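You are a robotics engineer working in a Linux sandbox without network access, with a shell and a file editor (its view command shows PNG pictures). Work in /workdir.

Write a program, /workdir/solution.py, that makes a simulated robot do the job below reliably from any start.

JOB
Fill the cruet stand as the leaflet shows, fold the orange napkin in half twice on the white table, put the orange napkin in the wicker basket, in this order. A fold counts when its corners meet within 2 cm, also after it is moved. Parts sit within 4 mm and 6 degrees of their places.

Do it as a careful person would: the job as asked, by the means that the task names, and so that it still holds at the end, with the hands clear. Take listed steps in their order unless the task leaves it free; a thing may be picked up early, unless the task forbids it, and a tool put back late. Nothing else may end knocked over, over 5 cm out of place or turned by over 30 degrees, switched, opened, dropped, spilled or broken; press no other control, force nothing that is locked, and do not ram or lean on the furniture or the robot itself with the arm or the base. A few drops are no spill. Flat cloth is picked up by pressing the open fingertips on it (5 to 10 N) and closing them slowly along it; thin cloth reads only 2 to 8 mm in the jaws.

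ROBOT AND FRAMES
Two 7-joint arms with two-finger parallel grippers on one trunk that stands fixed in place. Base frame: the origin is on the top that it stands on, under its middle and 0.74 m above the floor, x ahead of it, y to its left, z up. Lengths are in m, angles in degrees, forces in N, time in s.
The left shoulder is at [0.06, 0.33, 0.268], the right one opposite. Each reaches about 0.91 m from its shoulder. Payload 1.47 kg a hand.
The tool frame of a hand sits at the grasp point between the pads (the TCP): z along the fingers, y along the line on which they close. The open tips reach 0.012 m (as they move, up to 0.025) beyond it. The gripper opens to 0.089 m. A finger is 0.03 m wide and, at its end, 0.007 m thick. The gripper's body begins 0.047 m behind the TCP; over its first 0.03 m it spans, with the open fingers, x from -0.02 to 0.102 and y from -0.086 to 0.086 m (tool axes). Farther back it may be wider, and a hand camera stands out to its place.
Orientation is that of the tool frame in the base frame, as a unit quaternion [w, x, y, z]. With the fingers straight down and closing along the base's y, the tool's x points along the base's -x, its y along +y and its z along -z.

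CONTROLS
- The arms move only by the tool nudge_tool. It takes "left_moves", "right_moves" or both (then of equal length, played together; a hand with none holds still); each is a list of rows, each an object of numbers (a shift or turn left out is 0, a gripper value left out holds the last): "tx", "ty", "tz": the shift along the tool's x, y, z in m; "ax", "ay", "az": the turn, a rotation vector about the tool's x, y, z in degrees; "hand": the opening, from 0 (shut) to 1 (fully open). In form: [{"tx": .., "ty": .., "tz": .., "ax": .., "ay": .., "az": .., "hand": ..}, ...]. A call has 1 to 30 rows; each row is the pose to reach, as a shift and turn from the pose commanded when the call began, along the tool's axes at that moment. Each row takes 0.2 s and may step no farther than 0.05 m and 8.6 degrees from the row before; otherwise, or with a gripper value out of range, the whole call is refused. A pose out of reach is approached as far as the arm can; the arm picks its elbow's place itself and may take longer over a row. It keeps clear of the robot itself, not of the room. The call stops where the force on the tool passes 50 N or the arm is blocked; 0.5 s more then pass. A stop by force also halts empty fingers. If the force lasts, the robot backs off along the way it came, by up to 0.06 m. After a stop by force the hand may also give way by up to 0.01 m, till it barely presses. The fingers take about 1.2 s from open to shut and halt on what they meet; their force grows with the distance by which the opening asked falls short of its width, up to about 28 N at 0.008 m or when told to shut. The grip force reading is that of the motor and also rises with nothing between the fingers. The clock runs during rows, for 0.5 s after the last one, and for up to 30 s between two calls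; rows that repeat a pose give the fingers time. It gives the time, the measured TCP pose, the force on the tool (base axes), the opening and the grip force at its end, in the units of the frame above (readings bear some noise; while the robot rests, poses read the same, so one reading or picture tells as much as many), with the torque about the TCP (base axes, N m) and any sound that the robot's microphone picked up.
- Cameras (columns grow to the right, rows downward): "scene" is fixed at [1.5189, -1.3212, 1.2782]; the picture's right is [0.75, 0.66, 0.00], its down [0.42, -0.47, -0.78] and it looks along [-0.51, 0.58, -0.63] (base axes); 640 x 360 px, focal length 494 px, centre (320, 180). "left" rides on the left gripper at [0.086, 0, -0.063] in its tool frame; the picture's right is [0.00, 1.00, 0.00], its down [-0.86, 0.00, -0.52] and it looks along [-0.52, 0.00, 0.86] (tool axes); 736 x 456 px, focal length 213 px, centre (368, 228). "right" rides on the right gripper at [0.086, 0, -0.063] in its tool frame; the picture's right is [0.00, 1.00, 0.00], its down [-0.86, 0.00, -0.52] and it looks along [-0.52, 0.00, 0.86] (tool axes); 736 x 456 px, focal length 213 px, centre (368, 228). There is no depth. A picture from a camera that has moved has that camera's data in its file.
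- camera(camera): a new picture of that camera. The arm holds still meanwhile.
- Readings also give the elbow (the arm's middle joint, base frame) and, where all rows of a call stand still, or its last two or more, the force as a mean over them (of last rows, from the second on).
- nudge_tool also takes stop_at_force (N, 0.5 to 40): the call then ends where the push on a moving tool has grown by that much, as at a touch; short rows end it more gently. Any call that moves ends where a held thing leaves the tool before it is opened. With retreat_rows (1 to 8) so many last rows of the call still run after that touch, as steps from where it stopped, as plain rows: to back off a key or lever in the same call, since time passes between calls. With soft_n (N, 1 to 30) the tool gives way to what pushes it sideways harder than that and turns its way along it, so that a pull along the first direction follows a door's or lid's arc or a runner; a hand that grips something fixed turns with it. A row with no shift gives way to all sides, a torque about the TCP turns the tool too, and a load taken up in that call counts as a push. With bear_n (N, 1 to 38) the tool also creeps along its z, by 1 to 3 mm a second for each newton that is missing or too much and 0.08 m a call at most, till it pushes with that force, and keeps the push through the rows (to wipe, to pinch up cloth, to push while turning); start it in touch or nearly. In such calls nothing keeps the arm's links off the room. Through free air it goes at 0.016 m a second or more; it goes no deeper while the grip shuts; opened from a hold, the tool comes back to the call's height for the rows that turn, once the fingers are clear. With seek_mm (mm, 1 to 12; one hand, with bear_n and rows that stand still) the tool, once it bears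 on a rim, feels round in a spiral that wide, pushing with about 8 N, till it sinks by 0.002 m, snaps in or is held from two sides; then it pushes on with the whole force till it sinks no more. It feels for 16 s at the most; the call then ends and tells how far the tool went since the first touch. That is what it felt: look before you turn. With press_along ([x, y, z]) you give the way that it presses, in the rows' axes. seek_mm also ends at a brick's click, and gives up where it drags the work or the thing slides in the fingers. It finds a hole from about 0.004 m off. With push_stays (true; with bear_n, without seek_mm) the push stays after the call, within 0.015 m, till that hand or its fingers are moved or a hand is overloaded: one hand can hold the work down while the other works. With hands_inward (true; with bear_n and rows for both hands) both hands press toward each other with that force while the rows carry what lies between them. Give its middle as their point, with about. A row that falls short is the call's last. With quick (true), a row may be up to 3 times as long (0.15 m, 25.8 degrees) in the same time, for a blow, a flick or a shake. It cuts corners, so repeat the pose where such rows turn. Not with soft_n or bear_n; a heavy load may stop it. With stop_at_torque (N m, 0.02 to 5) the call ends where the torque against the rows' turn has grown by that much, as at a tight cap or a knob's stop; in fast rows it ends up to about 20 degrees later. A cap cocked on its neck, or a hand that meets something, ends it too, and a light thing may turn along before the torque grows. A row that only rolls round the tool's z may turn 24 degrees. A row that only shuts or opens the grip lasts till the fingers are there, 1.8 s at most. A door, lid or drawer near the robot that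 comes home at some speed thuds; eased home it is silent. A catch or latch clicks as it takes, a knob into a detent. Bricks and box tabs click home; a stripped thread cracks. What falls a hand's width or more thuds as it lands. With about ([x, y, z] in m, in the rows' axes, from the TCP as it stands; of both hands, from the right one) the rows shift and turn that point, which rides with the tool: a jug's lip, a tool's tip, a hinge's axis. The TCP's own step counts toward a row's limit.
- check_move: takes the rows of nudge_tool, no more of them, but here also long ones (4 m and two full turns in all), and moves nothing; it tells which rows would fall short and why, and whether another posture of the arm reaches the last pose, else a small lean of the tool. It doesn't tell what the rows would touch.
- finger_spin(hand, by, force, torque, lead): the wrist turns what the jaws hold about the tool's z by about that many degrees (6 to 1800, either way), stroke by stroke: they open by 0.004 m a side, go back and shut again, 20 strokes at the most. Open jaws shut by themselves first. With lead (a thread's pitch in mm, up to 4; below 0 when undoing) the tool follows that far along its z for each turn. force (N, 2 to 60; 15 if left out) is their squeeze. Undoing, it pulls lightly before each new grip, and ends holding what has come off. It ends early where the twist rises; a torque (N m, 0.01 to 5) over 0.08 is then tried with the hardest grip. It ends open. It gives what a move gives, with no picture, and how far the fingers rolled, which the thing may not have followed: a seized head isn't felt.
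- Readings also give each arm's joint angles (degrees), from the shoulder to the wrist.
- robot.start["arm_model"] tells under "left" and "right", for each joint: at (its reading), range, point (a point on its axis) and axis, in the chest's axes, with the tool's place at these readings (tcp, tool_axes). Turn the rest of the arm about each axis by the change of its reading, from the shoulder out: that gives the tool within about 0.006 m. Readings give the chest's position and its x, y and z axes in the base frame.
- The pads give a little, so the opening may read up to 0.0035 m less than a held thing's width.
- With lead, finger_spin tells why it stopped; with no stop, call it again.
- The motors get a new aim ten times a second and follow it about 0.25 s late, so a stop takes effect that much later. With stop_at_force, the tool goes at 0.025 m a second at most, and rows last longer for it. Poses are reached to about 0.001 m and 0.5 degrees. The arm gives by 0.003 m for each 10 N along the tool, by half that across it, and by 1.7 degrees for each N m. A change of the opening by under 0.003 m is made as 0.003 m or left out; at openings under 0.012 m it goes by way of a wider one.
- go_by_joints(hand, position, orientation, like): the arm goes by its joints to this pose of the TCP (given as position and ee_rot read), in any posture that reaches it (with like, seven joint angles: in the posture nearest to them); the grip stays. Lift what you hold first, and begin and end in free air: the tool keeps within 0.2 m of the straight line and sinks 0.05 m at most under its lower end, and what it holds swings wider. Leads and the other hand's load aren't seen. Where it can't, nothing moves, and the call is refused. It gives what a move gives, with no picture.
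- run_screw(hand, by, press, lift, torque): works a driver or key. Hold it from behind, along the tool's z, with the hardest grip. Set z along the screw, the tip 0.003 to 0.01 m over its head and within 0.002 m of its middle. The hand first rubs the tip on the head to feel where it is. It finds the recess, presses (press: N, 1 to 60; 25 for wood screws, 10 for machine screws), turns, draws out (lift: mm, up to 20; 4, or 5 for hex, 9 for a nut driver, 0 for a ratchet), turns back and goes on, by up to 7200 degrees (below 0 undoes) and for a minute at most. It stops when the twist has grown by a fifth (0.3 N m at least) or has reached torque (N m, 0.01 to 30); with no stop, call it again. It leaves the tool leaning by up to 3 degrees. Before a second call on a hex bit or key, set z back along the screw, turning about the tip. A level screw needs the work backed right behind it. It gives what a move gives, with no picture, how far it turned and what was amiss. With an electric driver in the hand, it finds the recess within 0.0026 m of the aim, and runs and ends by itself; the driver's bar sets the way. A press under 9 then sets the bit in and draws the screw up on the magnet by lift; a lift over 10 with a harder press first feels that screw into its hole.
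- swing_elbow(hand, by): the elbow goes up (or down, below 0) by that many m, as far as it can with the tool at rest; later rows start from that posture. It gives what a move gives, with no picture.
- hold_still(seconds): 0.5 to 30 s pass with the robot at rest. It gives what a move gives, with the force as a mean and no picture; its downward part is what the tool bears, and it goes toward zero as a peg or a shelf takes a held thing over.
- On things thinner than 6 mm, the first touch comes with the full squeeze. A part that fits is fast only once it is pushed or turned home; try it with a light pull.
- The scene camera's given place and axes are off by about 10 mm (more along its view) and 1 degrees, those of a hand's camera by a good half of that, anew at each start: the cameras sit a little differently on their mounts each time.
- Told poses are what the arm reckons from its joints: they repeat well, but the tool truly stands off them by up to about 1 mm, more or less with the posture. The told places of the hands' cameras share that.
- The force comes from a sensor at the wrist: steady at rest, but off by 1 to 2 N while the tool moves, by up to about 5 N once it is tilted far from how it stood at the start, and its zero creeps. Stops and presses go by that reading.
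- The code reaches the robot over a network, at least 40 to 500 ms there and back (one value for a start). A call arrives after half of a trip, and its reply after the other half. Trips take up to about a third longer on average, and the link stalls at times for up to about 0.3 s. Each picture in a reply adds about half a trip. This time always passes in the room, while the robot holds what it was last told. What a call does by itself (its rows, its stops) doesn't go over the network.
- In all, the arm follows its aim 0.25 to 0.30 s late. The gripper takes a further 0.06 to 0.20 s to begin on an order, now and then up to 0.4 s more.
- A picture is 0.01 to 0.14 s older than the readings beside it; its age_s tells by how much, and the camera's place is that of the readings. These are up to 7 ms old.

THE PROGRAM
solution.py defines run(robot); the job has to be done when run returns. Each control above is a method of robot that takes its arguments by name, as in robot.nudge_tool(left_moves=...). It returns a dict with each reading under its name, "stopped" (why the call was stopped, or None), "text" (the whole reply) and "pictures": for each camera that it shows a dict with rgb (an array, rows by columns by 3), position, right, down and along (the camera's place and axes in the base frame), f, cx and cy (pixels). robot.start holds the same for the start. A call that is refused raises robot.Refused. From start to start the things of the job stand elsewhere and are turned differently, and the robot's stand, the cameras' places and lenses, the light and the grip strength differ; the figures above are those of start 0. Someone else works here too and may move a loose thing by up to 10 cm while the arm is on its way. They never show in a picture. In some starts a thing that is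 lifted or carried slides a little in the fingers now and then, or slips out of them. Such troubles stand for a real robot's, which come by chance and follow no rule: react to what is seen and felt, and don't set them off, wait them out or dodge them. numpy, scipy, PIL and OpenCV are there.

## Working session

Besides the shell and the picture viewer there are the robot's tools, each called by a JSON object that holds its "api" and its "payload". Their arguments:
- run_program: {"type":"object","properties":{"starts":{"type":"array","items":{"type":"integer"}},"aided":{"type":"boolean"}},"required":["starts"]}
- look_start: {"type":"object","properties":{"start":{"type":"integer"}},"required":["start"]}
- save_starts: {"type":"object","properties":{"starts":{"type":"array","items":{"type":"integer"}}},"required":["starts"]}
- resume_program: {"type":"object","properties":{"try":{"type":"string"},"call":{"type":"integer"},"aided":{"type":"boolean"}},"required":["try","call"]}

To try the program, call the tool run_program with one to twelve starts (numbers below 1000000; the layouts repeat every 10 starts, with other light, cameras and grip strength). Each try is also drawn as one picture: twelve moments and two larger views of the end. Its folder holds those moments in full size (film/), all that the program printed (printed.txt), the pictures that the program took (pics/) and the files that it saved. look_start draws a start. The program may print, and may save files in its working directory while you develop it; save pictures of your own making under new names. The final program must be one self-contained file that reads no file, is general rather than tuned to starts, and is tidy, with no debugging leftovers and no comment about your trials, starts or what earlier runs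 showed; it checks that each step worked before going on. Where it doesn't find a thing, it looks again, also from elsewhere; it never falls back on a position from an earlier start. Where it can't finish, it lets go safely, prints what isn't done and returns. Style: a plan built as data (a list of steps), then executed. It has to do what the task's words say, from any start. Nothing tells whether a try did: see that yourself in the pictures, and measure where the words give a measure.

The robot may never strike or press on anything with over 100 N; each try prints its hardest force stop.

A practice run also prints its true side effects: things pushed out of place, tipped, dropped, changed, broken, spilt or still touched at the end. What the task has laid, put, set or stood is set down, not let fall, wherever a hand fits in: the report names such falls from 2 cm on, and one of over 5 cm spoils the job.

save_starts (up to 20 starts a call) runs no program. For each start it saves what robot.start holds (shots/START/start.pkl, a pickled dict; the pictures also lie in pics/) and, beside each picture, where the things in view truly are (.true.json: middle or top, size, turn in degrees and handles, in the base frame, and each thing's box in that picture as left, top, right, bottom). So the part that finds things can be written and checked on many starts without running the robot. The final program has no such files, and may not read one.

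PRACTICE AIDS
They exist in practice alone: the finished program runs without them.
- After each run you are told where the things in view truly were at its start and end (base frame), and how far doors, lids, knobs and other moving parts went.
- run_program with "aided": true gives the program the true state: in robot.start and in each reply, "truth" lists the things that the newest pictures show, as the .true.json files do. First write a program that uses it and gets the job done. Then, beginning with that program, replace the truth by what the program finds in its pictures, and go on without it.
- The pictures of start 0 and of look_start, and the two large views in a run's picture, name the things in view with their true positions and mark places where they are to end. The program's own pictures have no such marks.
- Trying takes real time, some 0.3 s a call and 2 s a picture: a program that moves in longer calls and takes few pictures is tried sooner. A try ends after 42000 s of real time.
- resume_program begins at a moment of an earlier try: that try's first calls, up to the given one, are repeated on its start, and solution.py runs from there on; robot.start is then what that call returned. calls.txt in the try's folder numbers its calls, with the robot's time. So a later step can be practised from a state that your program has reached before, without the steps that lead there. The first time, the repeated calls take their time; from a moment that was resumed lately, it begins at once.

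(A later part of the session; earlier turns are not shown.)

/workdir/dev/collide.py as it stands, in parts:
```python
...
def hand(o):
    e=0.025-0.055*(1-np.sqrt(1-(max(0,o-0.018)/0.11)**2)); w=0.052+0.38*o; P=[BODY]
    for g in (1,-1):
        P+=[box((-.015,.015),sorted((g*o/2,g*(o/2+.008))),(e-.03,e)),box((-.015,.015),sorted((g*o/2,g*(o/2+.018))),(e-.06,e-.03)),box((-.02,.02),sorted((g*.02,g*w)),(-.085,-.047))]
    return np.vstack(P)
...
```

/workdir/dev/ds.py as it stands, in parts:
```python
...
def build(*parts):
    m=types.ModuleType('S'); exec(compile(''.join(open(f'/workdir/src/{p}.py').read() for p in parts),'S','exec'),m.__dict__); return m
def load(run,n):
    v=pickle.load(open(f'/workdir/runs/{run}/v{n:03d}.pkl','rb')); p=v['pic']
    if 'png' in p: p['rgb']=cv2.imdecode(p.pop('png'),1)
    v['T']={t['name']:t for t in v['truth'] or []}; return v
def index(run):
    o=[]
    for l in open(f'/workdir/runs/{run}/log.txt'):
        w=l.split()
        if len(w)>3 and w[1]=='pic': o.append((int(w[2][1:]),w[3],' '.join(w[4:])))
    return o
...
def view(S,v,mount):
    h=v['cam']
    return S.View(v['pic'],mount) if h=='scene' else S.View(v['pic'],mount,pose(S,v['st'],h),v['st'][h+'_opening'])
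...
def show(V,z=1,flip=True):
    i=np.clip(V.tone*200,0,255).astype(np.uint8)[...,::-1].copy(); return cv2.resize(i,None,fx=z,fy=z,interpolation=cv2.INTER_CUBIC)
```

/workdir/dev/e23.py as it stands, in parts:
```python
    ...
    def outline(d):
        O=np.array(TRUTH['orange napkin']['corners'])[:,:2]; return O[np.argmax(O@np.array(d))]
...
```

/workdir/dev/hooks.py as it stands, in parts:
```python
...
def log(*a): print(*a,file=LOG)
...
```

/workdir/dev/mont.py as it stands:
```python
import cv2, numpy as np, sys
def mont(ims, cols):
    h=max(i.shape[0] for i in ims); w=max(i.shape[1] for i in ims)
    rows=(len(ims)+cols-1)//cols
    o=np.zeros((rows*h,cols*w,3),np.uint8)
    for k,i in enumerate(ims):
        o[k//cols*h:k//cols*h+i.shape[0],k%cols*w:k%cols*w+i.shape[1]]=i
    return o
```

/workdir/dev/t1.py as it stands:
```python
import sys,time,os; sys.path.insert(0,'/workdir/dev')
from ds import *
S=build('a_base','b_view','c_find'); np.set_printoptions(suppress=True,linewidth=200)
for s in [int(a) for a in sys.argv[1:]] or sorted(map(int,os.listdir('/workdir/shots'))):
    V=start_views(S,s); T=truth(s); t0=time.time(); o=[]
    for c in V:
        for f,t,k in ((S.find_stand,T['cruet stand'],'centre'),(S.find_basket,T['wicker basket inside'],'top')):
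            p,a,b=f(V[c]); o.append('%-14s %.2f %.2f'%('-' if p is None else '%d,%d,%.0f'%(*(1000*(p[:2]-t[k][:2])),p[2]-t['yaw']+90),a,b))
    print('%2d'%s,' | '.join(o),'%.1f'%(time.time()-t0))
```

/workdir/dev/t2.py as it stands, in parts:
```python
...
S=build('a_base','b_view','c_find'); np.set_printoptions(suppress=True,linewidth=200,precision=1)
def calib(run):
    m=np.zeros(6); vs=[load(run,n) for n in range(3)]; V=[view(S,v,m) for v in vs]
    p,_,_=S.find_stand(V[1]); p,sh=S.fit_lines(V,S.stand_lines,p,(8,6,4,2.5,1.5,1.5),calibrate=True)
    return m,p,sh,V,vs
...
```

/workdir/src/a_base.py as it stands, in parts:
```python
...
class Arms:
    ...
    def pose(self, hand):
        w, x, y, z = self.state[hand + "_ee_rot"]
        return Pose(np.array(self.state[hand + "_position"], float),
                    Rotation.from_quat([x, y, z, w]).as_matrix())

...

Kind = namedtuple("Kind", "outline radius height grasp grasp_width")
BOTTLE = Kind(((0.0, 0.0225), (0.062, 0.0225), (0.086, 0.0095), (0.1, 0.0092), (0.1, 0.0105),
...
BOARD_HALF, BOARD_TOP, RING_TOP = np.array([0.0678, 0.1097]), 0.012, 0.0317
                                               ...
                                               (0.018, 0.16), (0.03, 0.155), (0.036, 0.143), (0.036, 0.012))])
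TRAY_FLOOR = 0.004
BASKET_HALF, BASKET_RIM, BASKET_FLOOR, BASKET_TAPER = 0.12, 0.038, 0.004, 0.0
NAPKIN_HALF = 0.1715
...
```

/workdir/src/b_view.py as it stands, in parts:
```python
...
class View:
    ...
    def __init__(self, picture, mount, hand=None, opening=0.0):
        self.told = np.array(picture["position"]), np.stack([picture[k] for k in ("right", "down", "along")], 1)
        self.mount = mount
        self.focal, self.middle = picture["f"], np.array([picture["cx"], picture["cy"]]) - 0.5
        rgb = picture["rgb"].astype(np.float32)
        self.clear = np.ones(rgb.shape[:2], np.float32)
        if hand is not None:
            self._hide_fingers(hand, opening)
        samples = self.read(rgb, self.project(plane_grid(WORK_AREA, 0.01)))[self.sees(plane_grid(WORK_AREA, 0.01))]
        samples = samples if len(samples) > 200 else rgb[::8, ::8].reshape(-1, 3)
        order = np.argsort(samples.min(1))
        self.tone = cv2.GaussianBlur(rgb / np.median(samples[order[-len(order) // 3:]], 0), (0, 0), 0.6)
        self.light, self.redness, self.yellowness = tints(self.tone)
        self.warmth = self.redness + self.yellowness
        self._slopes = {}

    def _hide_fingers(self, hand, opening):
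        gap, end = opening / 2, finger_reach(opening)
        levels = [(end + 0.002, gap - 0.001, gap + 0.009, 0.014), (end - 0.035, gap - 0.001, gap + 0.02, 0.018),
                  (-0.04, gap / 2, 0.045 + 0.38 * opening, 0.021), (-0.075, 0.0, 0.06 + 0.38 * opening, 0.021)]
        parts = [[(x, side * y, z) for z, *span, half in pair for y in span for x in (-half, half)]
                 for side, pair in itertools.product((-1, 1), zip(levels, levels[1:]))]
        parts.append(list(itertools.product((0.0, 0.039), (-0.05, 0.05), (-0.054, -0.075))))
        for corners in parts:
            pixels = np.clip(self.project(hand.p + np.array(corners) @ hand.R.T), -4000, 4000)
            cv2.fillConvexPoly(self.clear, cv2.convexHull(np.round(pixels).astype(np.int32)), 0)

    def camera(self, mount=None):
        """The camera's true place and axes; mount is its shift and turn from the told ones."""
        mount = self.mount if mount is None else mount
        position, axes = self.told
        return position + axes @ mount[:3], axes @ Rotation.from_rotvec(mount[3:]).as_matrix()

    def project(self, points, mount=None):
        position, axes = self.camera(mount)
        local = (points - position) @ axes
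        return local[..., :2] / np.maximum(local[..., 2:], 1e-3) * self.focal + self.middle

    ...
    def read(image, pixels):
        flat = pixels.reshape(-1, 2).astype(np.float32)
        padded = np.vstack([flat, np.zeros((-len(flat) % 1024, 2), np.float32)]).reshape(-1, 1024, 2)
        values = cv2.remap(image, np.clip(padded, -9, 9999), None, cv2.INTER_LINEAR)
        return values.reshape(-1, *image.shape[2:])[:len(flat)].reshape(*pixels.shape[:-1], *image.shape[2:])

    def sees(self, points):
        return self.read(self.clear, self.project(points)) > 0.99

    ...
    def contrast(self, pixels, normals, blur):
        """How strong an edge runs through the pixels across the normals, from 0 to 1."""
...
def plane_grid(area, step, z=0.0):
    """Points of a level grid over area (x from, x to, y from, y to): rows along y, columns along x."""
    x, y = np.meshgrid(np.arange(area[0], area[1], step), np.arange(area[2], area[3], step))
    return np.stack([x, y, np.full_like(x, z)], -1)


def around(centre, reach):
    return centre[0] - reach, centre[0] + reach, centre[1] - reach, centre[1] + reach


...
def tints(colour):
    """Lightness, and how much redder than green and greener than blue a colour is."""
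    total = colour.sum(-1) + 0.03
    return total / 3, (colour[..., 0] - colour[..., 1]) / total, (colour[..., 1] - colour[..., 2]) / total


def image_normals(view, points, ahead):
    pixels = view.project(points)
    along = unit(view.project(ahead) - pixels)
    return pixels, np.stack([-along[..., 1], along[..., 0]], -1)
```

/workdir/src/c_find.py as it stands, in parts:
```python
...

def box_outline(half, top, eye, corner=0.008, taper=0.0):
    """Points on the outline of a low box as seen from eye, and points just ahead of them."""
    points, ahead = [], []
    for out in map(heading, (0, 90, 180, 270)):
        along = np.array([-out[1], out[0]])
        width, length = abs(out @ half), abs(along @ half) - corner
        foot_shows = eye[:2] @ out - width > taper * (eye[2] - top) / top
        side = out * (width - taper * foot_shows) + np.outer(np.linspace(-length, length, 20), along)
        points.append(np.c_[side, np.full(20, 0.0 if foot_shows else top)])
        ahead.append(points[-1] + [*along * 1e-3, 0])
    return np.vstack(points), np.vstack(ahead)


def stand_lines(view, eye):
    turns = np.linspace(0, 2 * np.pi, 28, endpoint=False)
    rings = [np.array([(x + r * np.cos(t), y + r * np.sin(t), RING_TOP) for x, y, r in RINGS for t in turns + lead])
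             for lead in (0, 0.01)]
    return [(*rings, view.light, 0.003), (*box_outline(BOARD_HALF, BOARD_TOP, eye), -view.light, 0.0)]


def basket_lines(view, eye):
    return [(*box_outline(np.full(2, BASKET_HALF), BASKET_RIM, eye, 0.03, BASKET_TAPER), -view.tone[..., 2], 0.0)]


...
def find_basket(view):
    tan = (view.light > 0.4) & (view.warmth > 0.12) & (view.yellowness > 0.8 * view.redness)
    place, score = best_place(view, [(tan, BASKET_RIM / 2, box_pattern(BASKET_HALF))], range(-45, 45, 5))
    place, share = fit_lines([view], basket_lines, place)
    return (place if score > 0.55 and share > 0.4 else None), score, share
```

View /workdir/view/a.png

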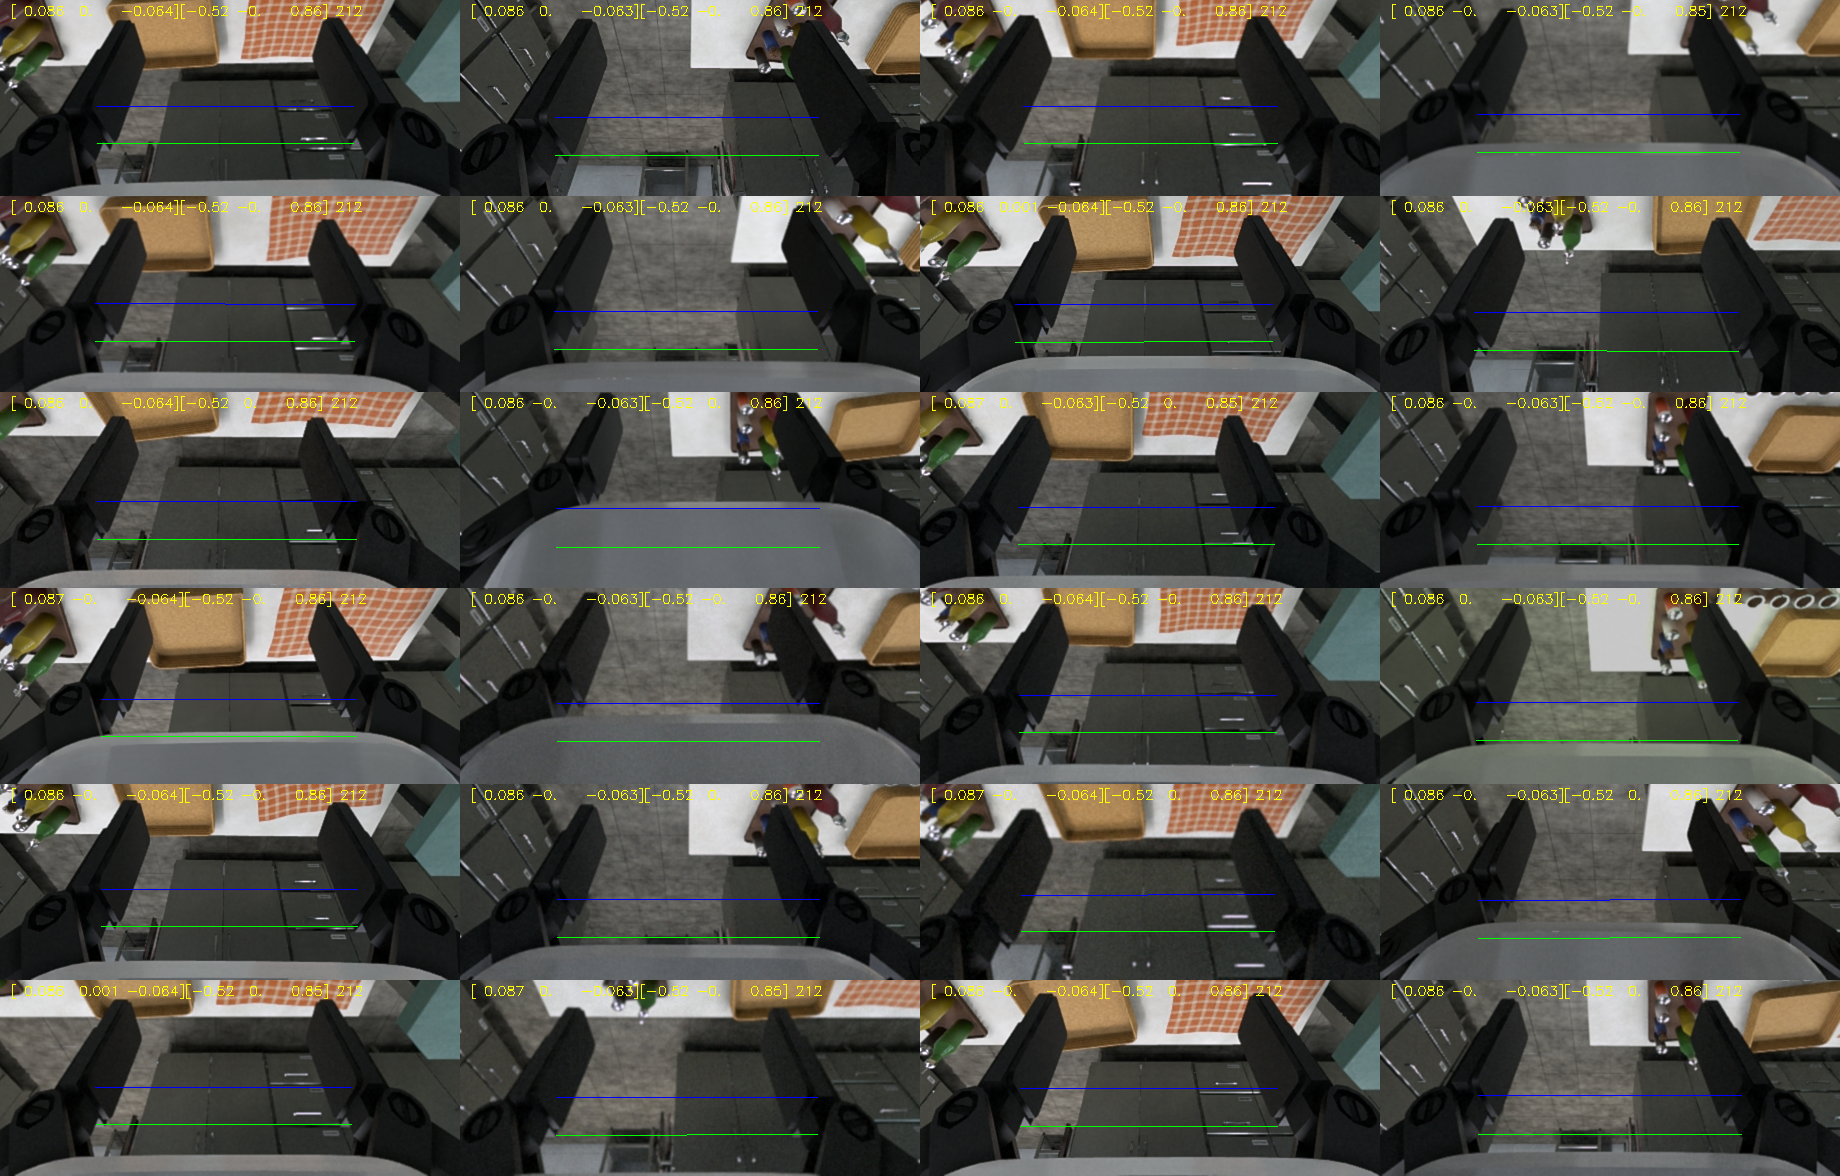

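```bash
cd /workdir; python - <<'E'
s=open('src/b_view.py').read()
old=s[s.index("        parts = [[(x, side"):s.index("    def camera(self")]
new='''        for side, pair in itertools.product((-1, 1), zip(levels, levels[1:])):
            corners = [(x, side * y, z) for z, *span, half in pair for y in span for x in (-half, half)]
            pixels = self.project(hand.p + np.array(corners) @ hand.R.T)
            cv2.fillConvexPoly(self.clear, cv2.convexHull(np.round(pixels).astype(np.int32)), 0)
        self.clear[int(self.middle[1] + 0.63 * self.focal):] = 0

'''
s=s.replace(old,new).replace('_hide_fingers','_hide_gripper')
open('src/b_view.py','w').write(s)
s=open('src/a_base.py').read()
s=s.replace("BASKET_HALF, BASKET_RIM, BASKET_FLOOR, BASKET_TAPER = 0.12, 0.038, 0.004, 0.0","BASKET_HALF, BASKET_RIM = np.array([0.12, 0.12]), 0.038")
old=s[s.index('Kind = namedtuple'):s.index('PAD = ')]
new='''# A kind's outline lists (height, radius); its hoops are the level edges that show clearly.
Kind = namedtuple("Kind", "outline hoops radius height grasp grasp_width")
BOTTLE = Kind(((0.0, 0.0225), (0.062, 0.0225), (0.086, 0.0095), (0.1, 0.0092)), ((0.1, 0.0105),),
              0.0225, 0.128, 0.102, 0.021)
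SHAKER = Kind(((0.0, 0.016), (0.059, 0.016)), ((0.048, 0.016),), 0.016, 0.066, 0.045, 0.032)
CUP = Kind(((0.0, 0.016), (0.043, 0.016)), ((0.043, 0.016),), 0.016, 0.066, 0.039, 0.032)
Cruet = namedtuple("Cruet", "name kind tint ring")
'''
s=s.replace(old,new)
s=s.replace("TRAY_FLOOR = 0.004\n",'''
# What the leaflet shows, in its order; a tint is lightness, redness and yellowness.
LEAFLET = [Cruet("oil bottle", BOTTLE, (0.33, 0.08, 0.31), 0),
           Cruet("green sauce bottle", BOTTLE, (0.28, -0.14, 0.27), 1),
           Cruet("vinegar bottle", BOTTLE, (0.22, 0.26, 0.07), 2),
           Cruet("salt shaker", SHAKER, (0.48, 0.02, 0.0), 3),
           Cruet("pepper shaker", SHAKER, (0.15, 0.12, 0.08), 4),
           Cruet("paprika shaker", SHAKER, (0.28, 0.33, 0.13), 5),
           Cruet("toothpick holder", CUP, (0.27, -0.03, -0.2), 6)]
TRAY_FLOOR = 0.004
''')
open('src/a_base.py','w').write(s)
s=open('src/c_find.py').read()
s=s.replace("def box_outline(half, top, eye, corner=0.008, taper=0.0):","def box_outline(half, top, eye, corner):")
old=s[s.index("        foot_shows ="):s.index("        ahead.append")]
s=s.replace(old,'''        side = out * width + np.outer(np.linspace(-length, length, 20), along)
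        points.append(np.c_[side, np.full(20, 0.0 if eye[:2] @ out > width else top)])
''')
s=s.replace("box_outline(BOARD_HALF, BOARD_TOP, eye)","box_outline(BOARD_HALF, BOARD_TOP, eye, 0.008)")
s=s.replace("box_outline(np.full(2, BASKET_HALF), BASKET_RIM, eye, 0.03, BASKET_TAPER), -view.tone[..., 2], 0.0","box_outline(BASKET_HALF, BASKET_RIM, eye, 0.03), view.warmth - 0.3 * view.light, 0.0")
s=s.replace("tan = (view.light > 0.4) & (view.warmth > 0.12) & (view.yellowness > 0.8 * view.redness)","tan = (view.light > 0.15) & (view.warmth > 0.12) & (view.yellowness > 0.8 * view.redness)")
open('src/c_find.py','w').write(s)
E
cat > dev/t3.py <<'E'
import sys,time,os; sys.path.insert(0,'/workdir/dev')
from t2 import *
NAMES=['table oil bottle','green sauce bottle','table vinegar bottle','table salt shaker','table pepper shaker','table paprika shaker','toothpick holder']
run=sys.argv[1]; m=calib(run)[0]; I={t:n for n,c,t in index(run)}; ims=[]
for tg in sys.argv[2].split(','):
  for C,n in zip(S.LEAFLET,NAMES):
    v=load(run,I[n+':'+tg] if n+':'+tg in I else I[tg]); V=view(S,v,m); f=np.array(v['T'][n]['centre'])-[0,0,C.kind.height/2]
    c=V.project(f+[0,0,C.kind.height*.6]); sc=V.focal/np.linalg.norm(V.camera()[0]-f-[0,0,C.kind.height*.6]); z=300/(sc*(0.13 if C.kind is S.BOTTLE else 0.085))
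    M=np.array([[z,0,135-z*c[0]],[0,z,160-z*c[1]]]); i=cv2.warpAffine(show(V),M,(270,320),flags=cv2.INTER_CUBIC)
    t=np.linspace(0,6.283,20)
    for h,r in C.kind.hoops+C.kind.outline[:1]:
        for q in V.project(f+np.c_[r*np.cos(t),r*np.sin(t),h+0*t]): cv2.circle(i,tuple(int(a) for a in M@[*q,1]),1,(255,255,0),-1)
    ims.append(i)
cv2.imwrite('/workdir/view/a.png',mont(ims,7))
E
python dev/t3.py 007_start3 tray-90,hover,around,over
```

```text
Traceback (most recent call last):
  File "/workdir/dev/t3.py", line 7, in <module>
    v=load(run,I[n+':'+tg] if n+':'+tg in I else I[tg]); V=view(S,v,m); f=np.array(v['T'][n]['centre'])-[0,0,C.kind.height/2]
                                                 ~^^^^
KeyError: 'hover'
```

View /workdir/view/a.png

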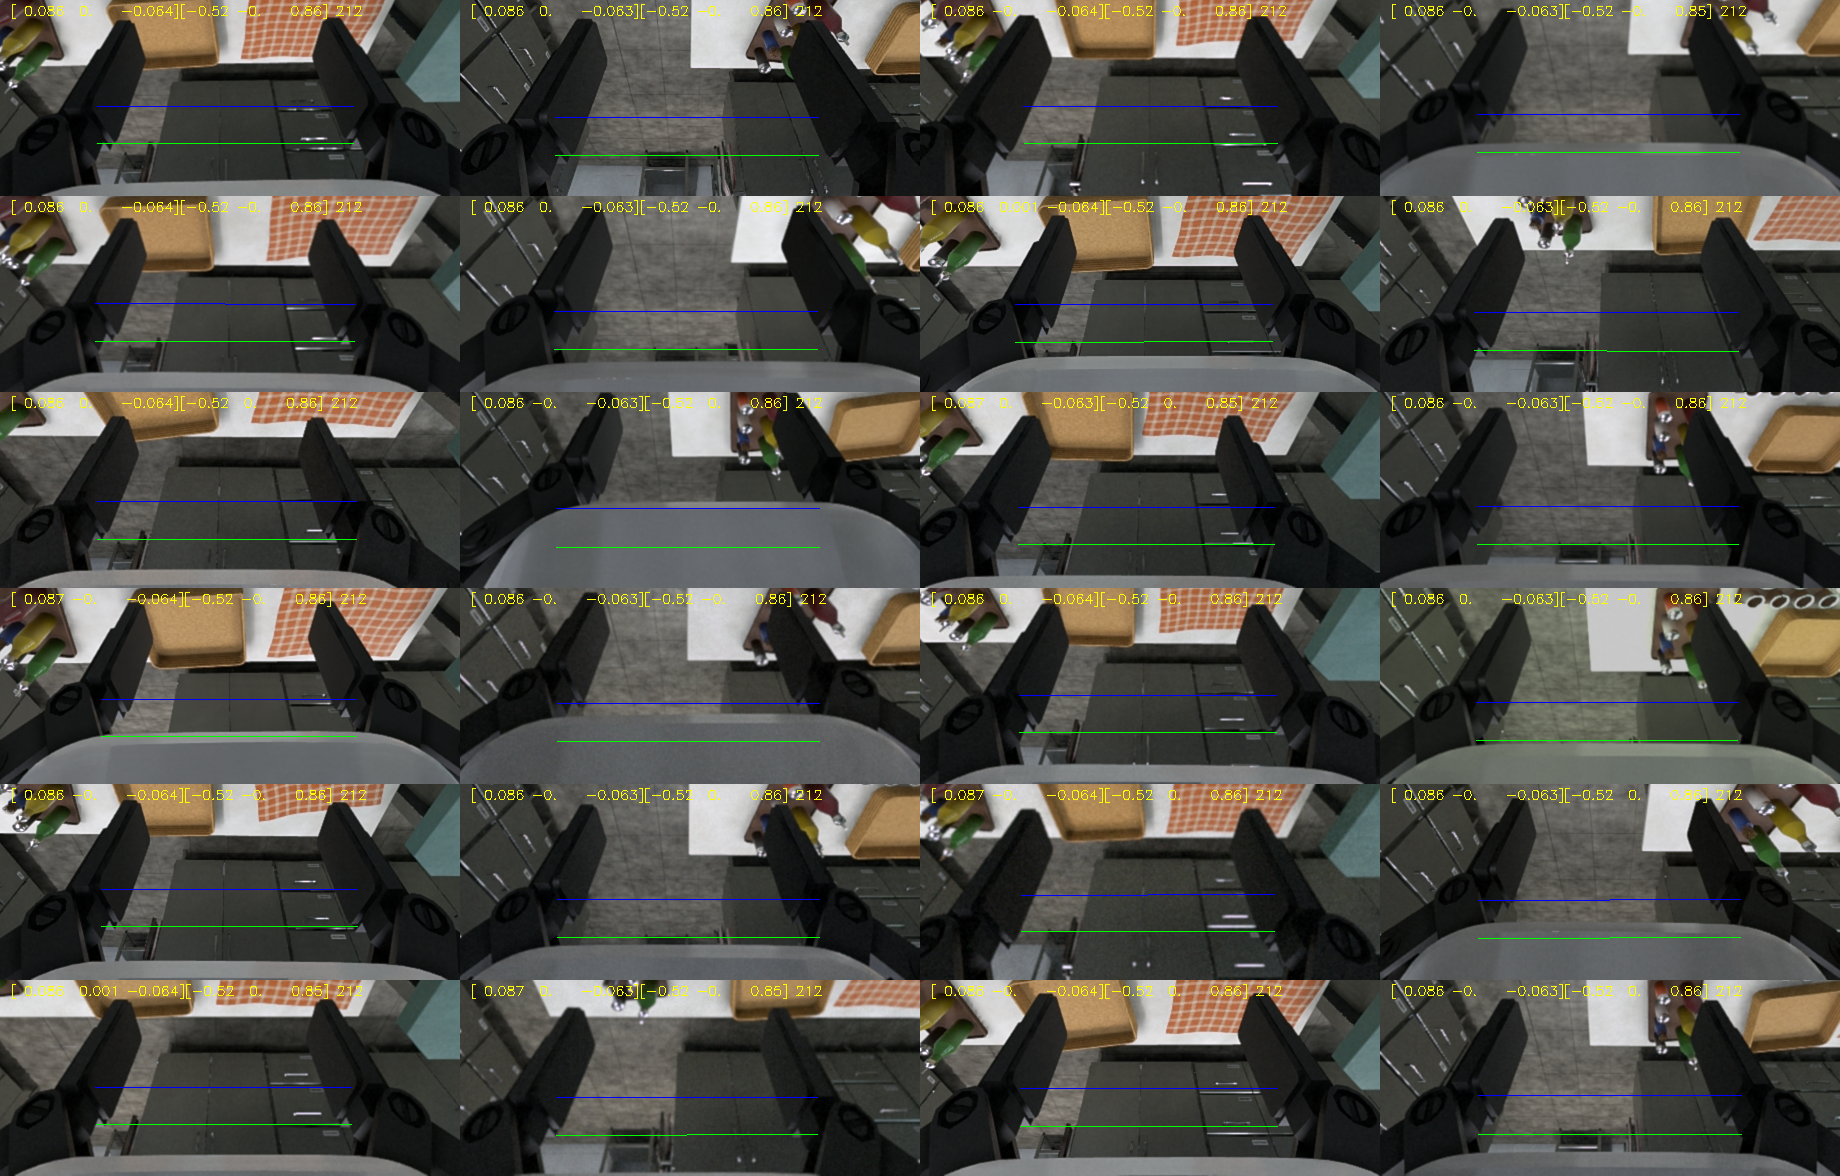

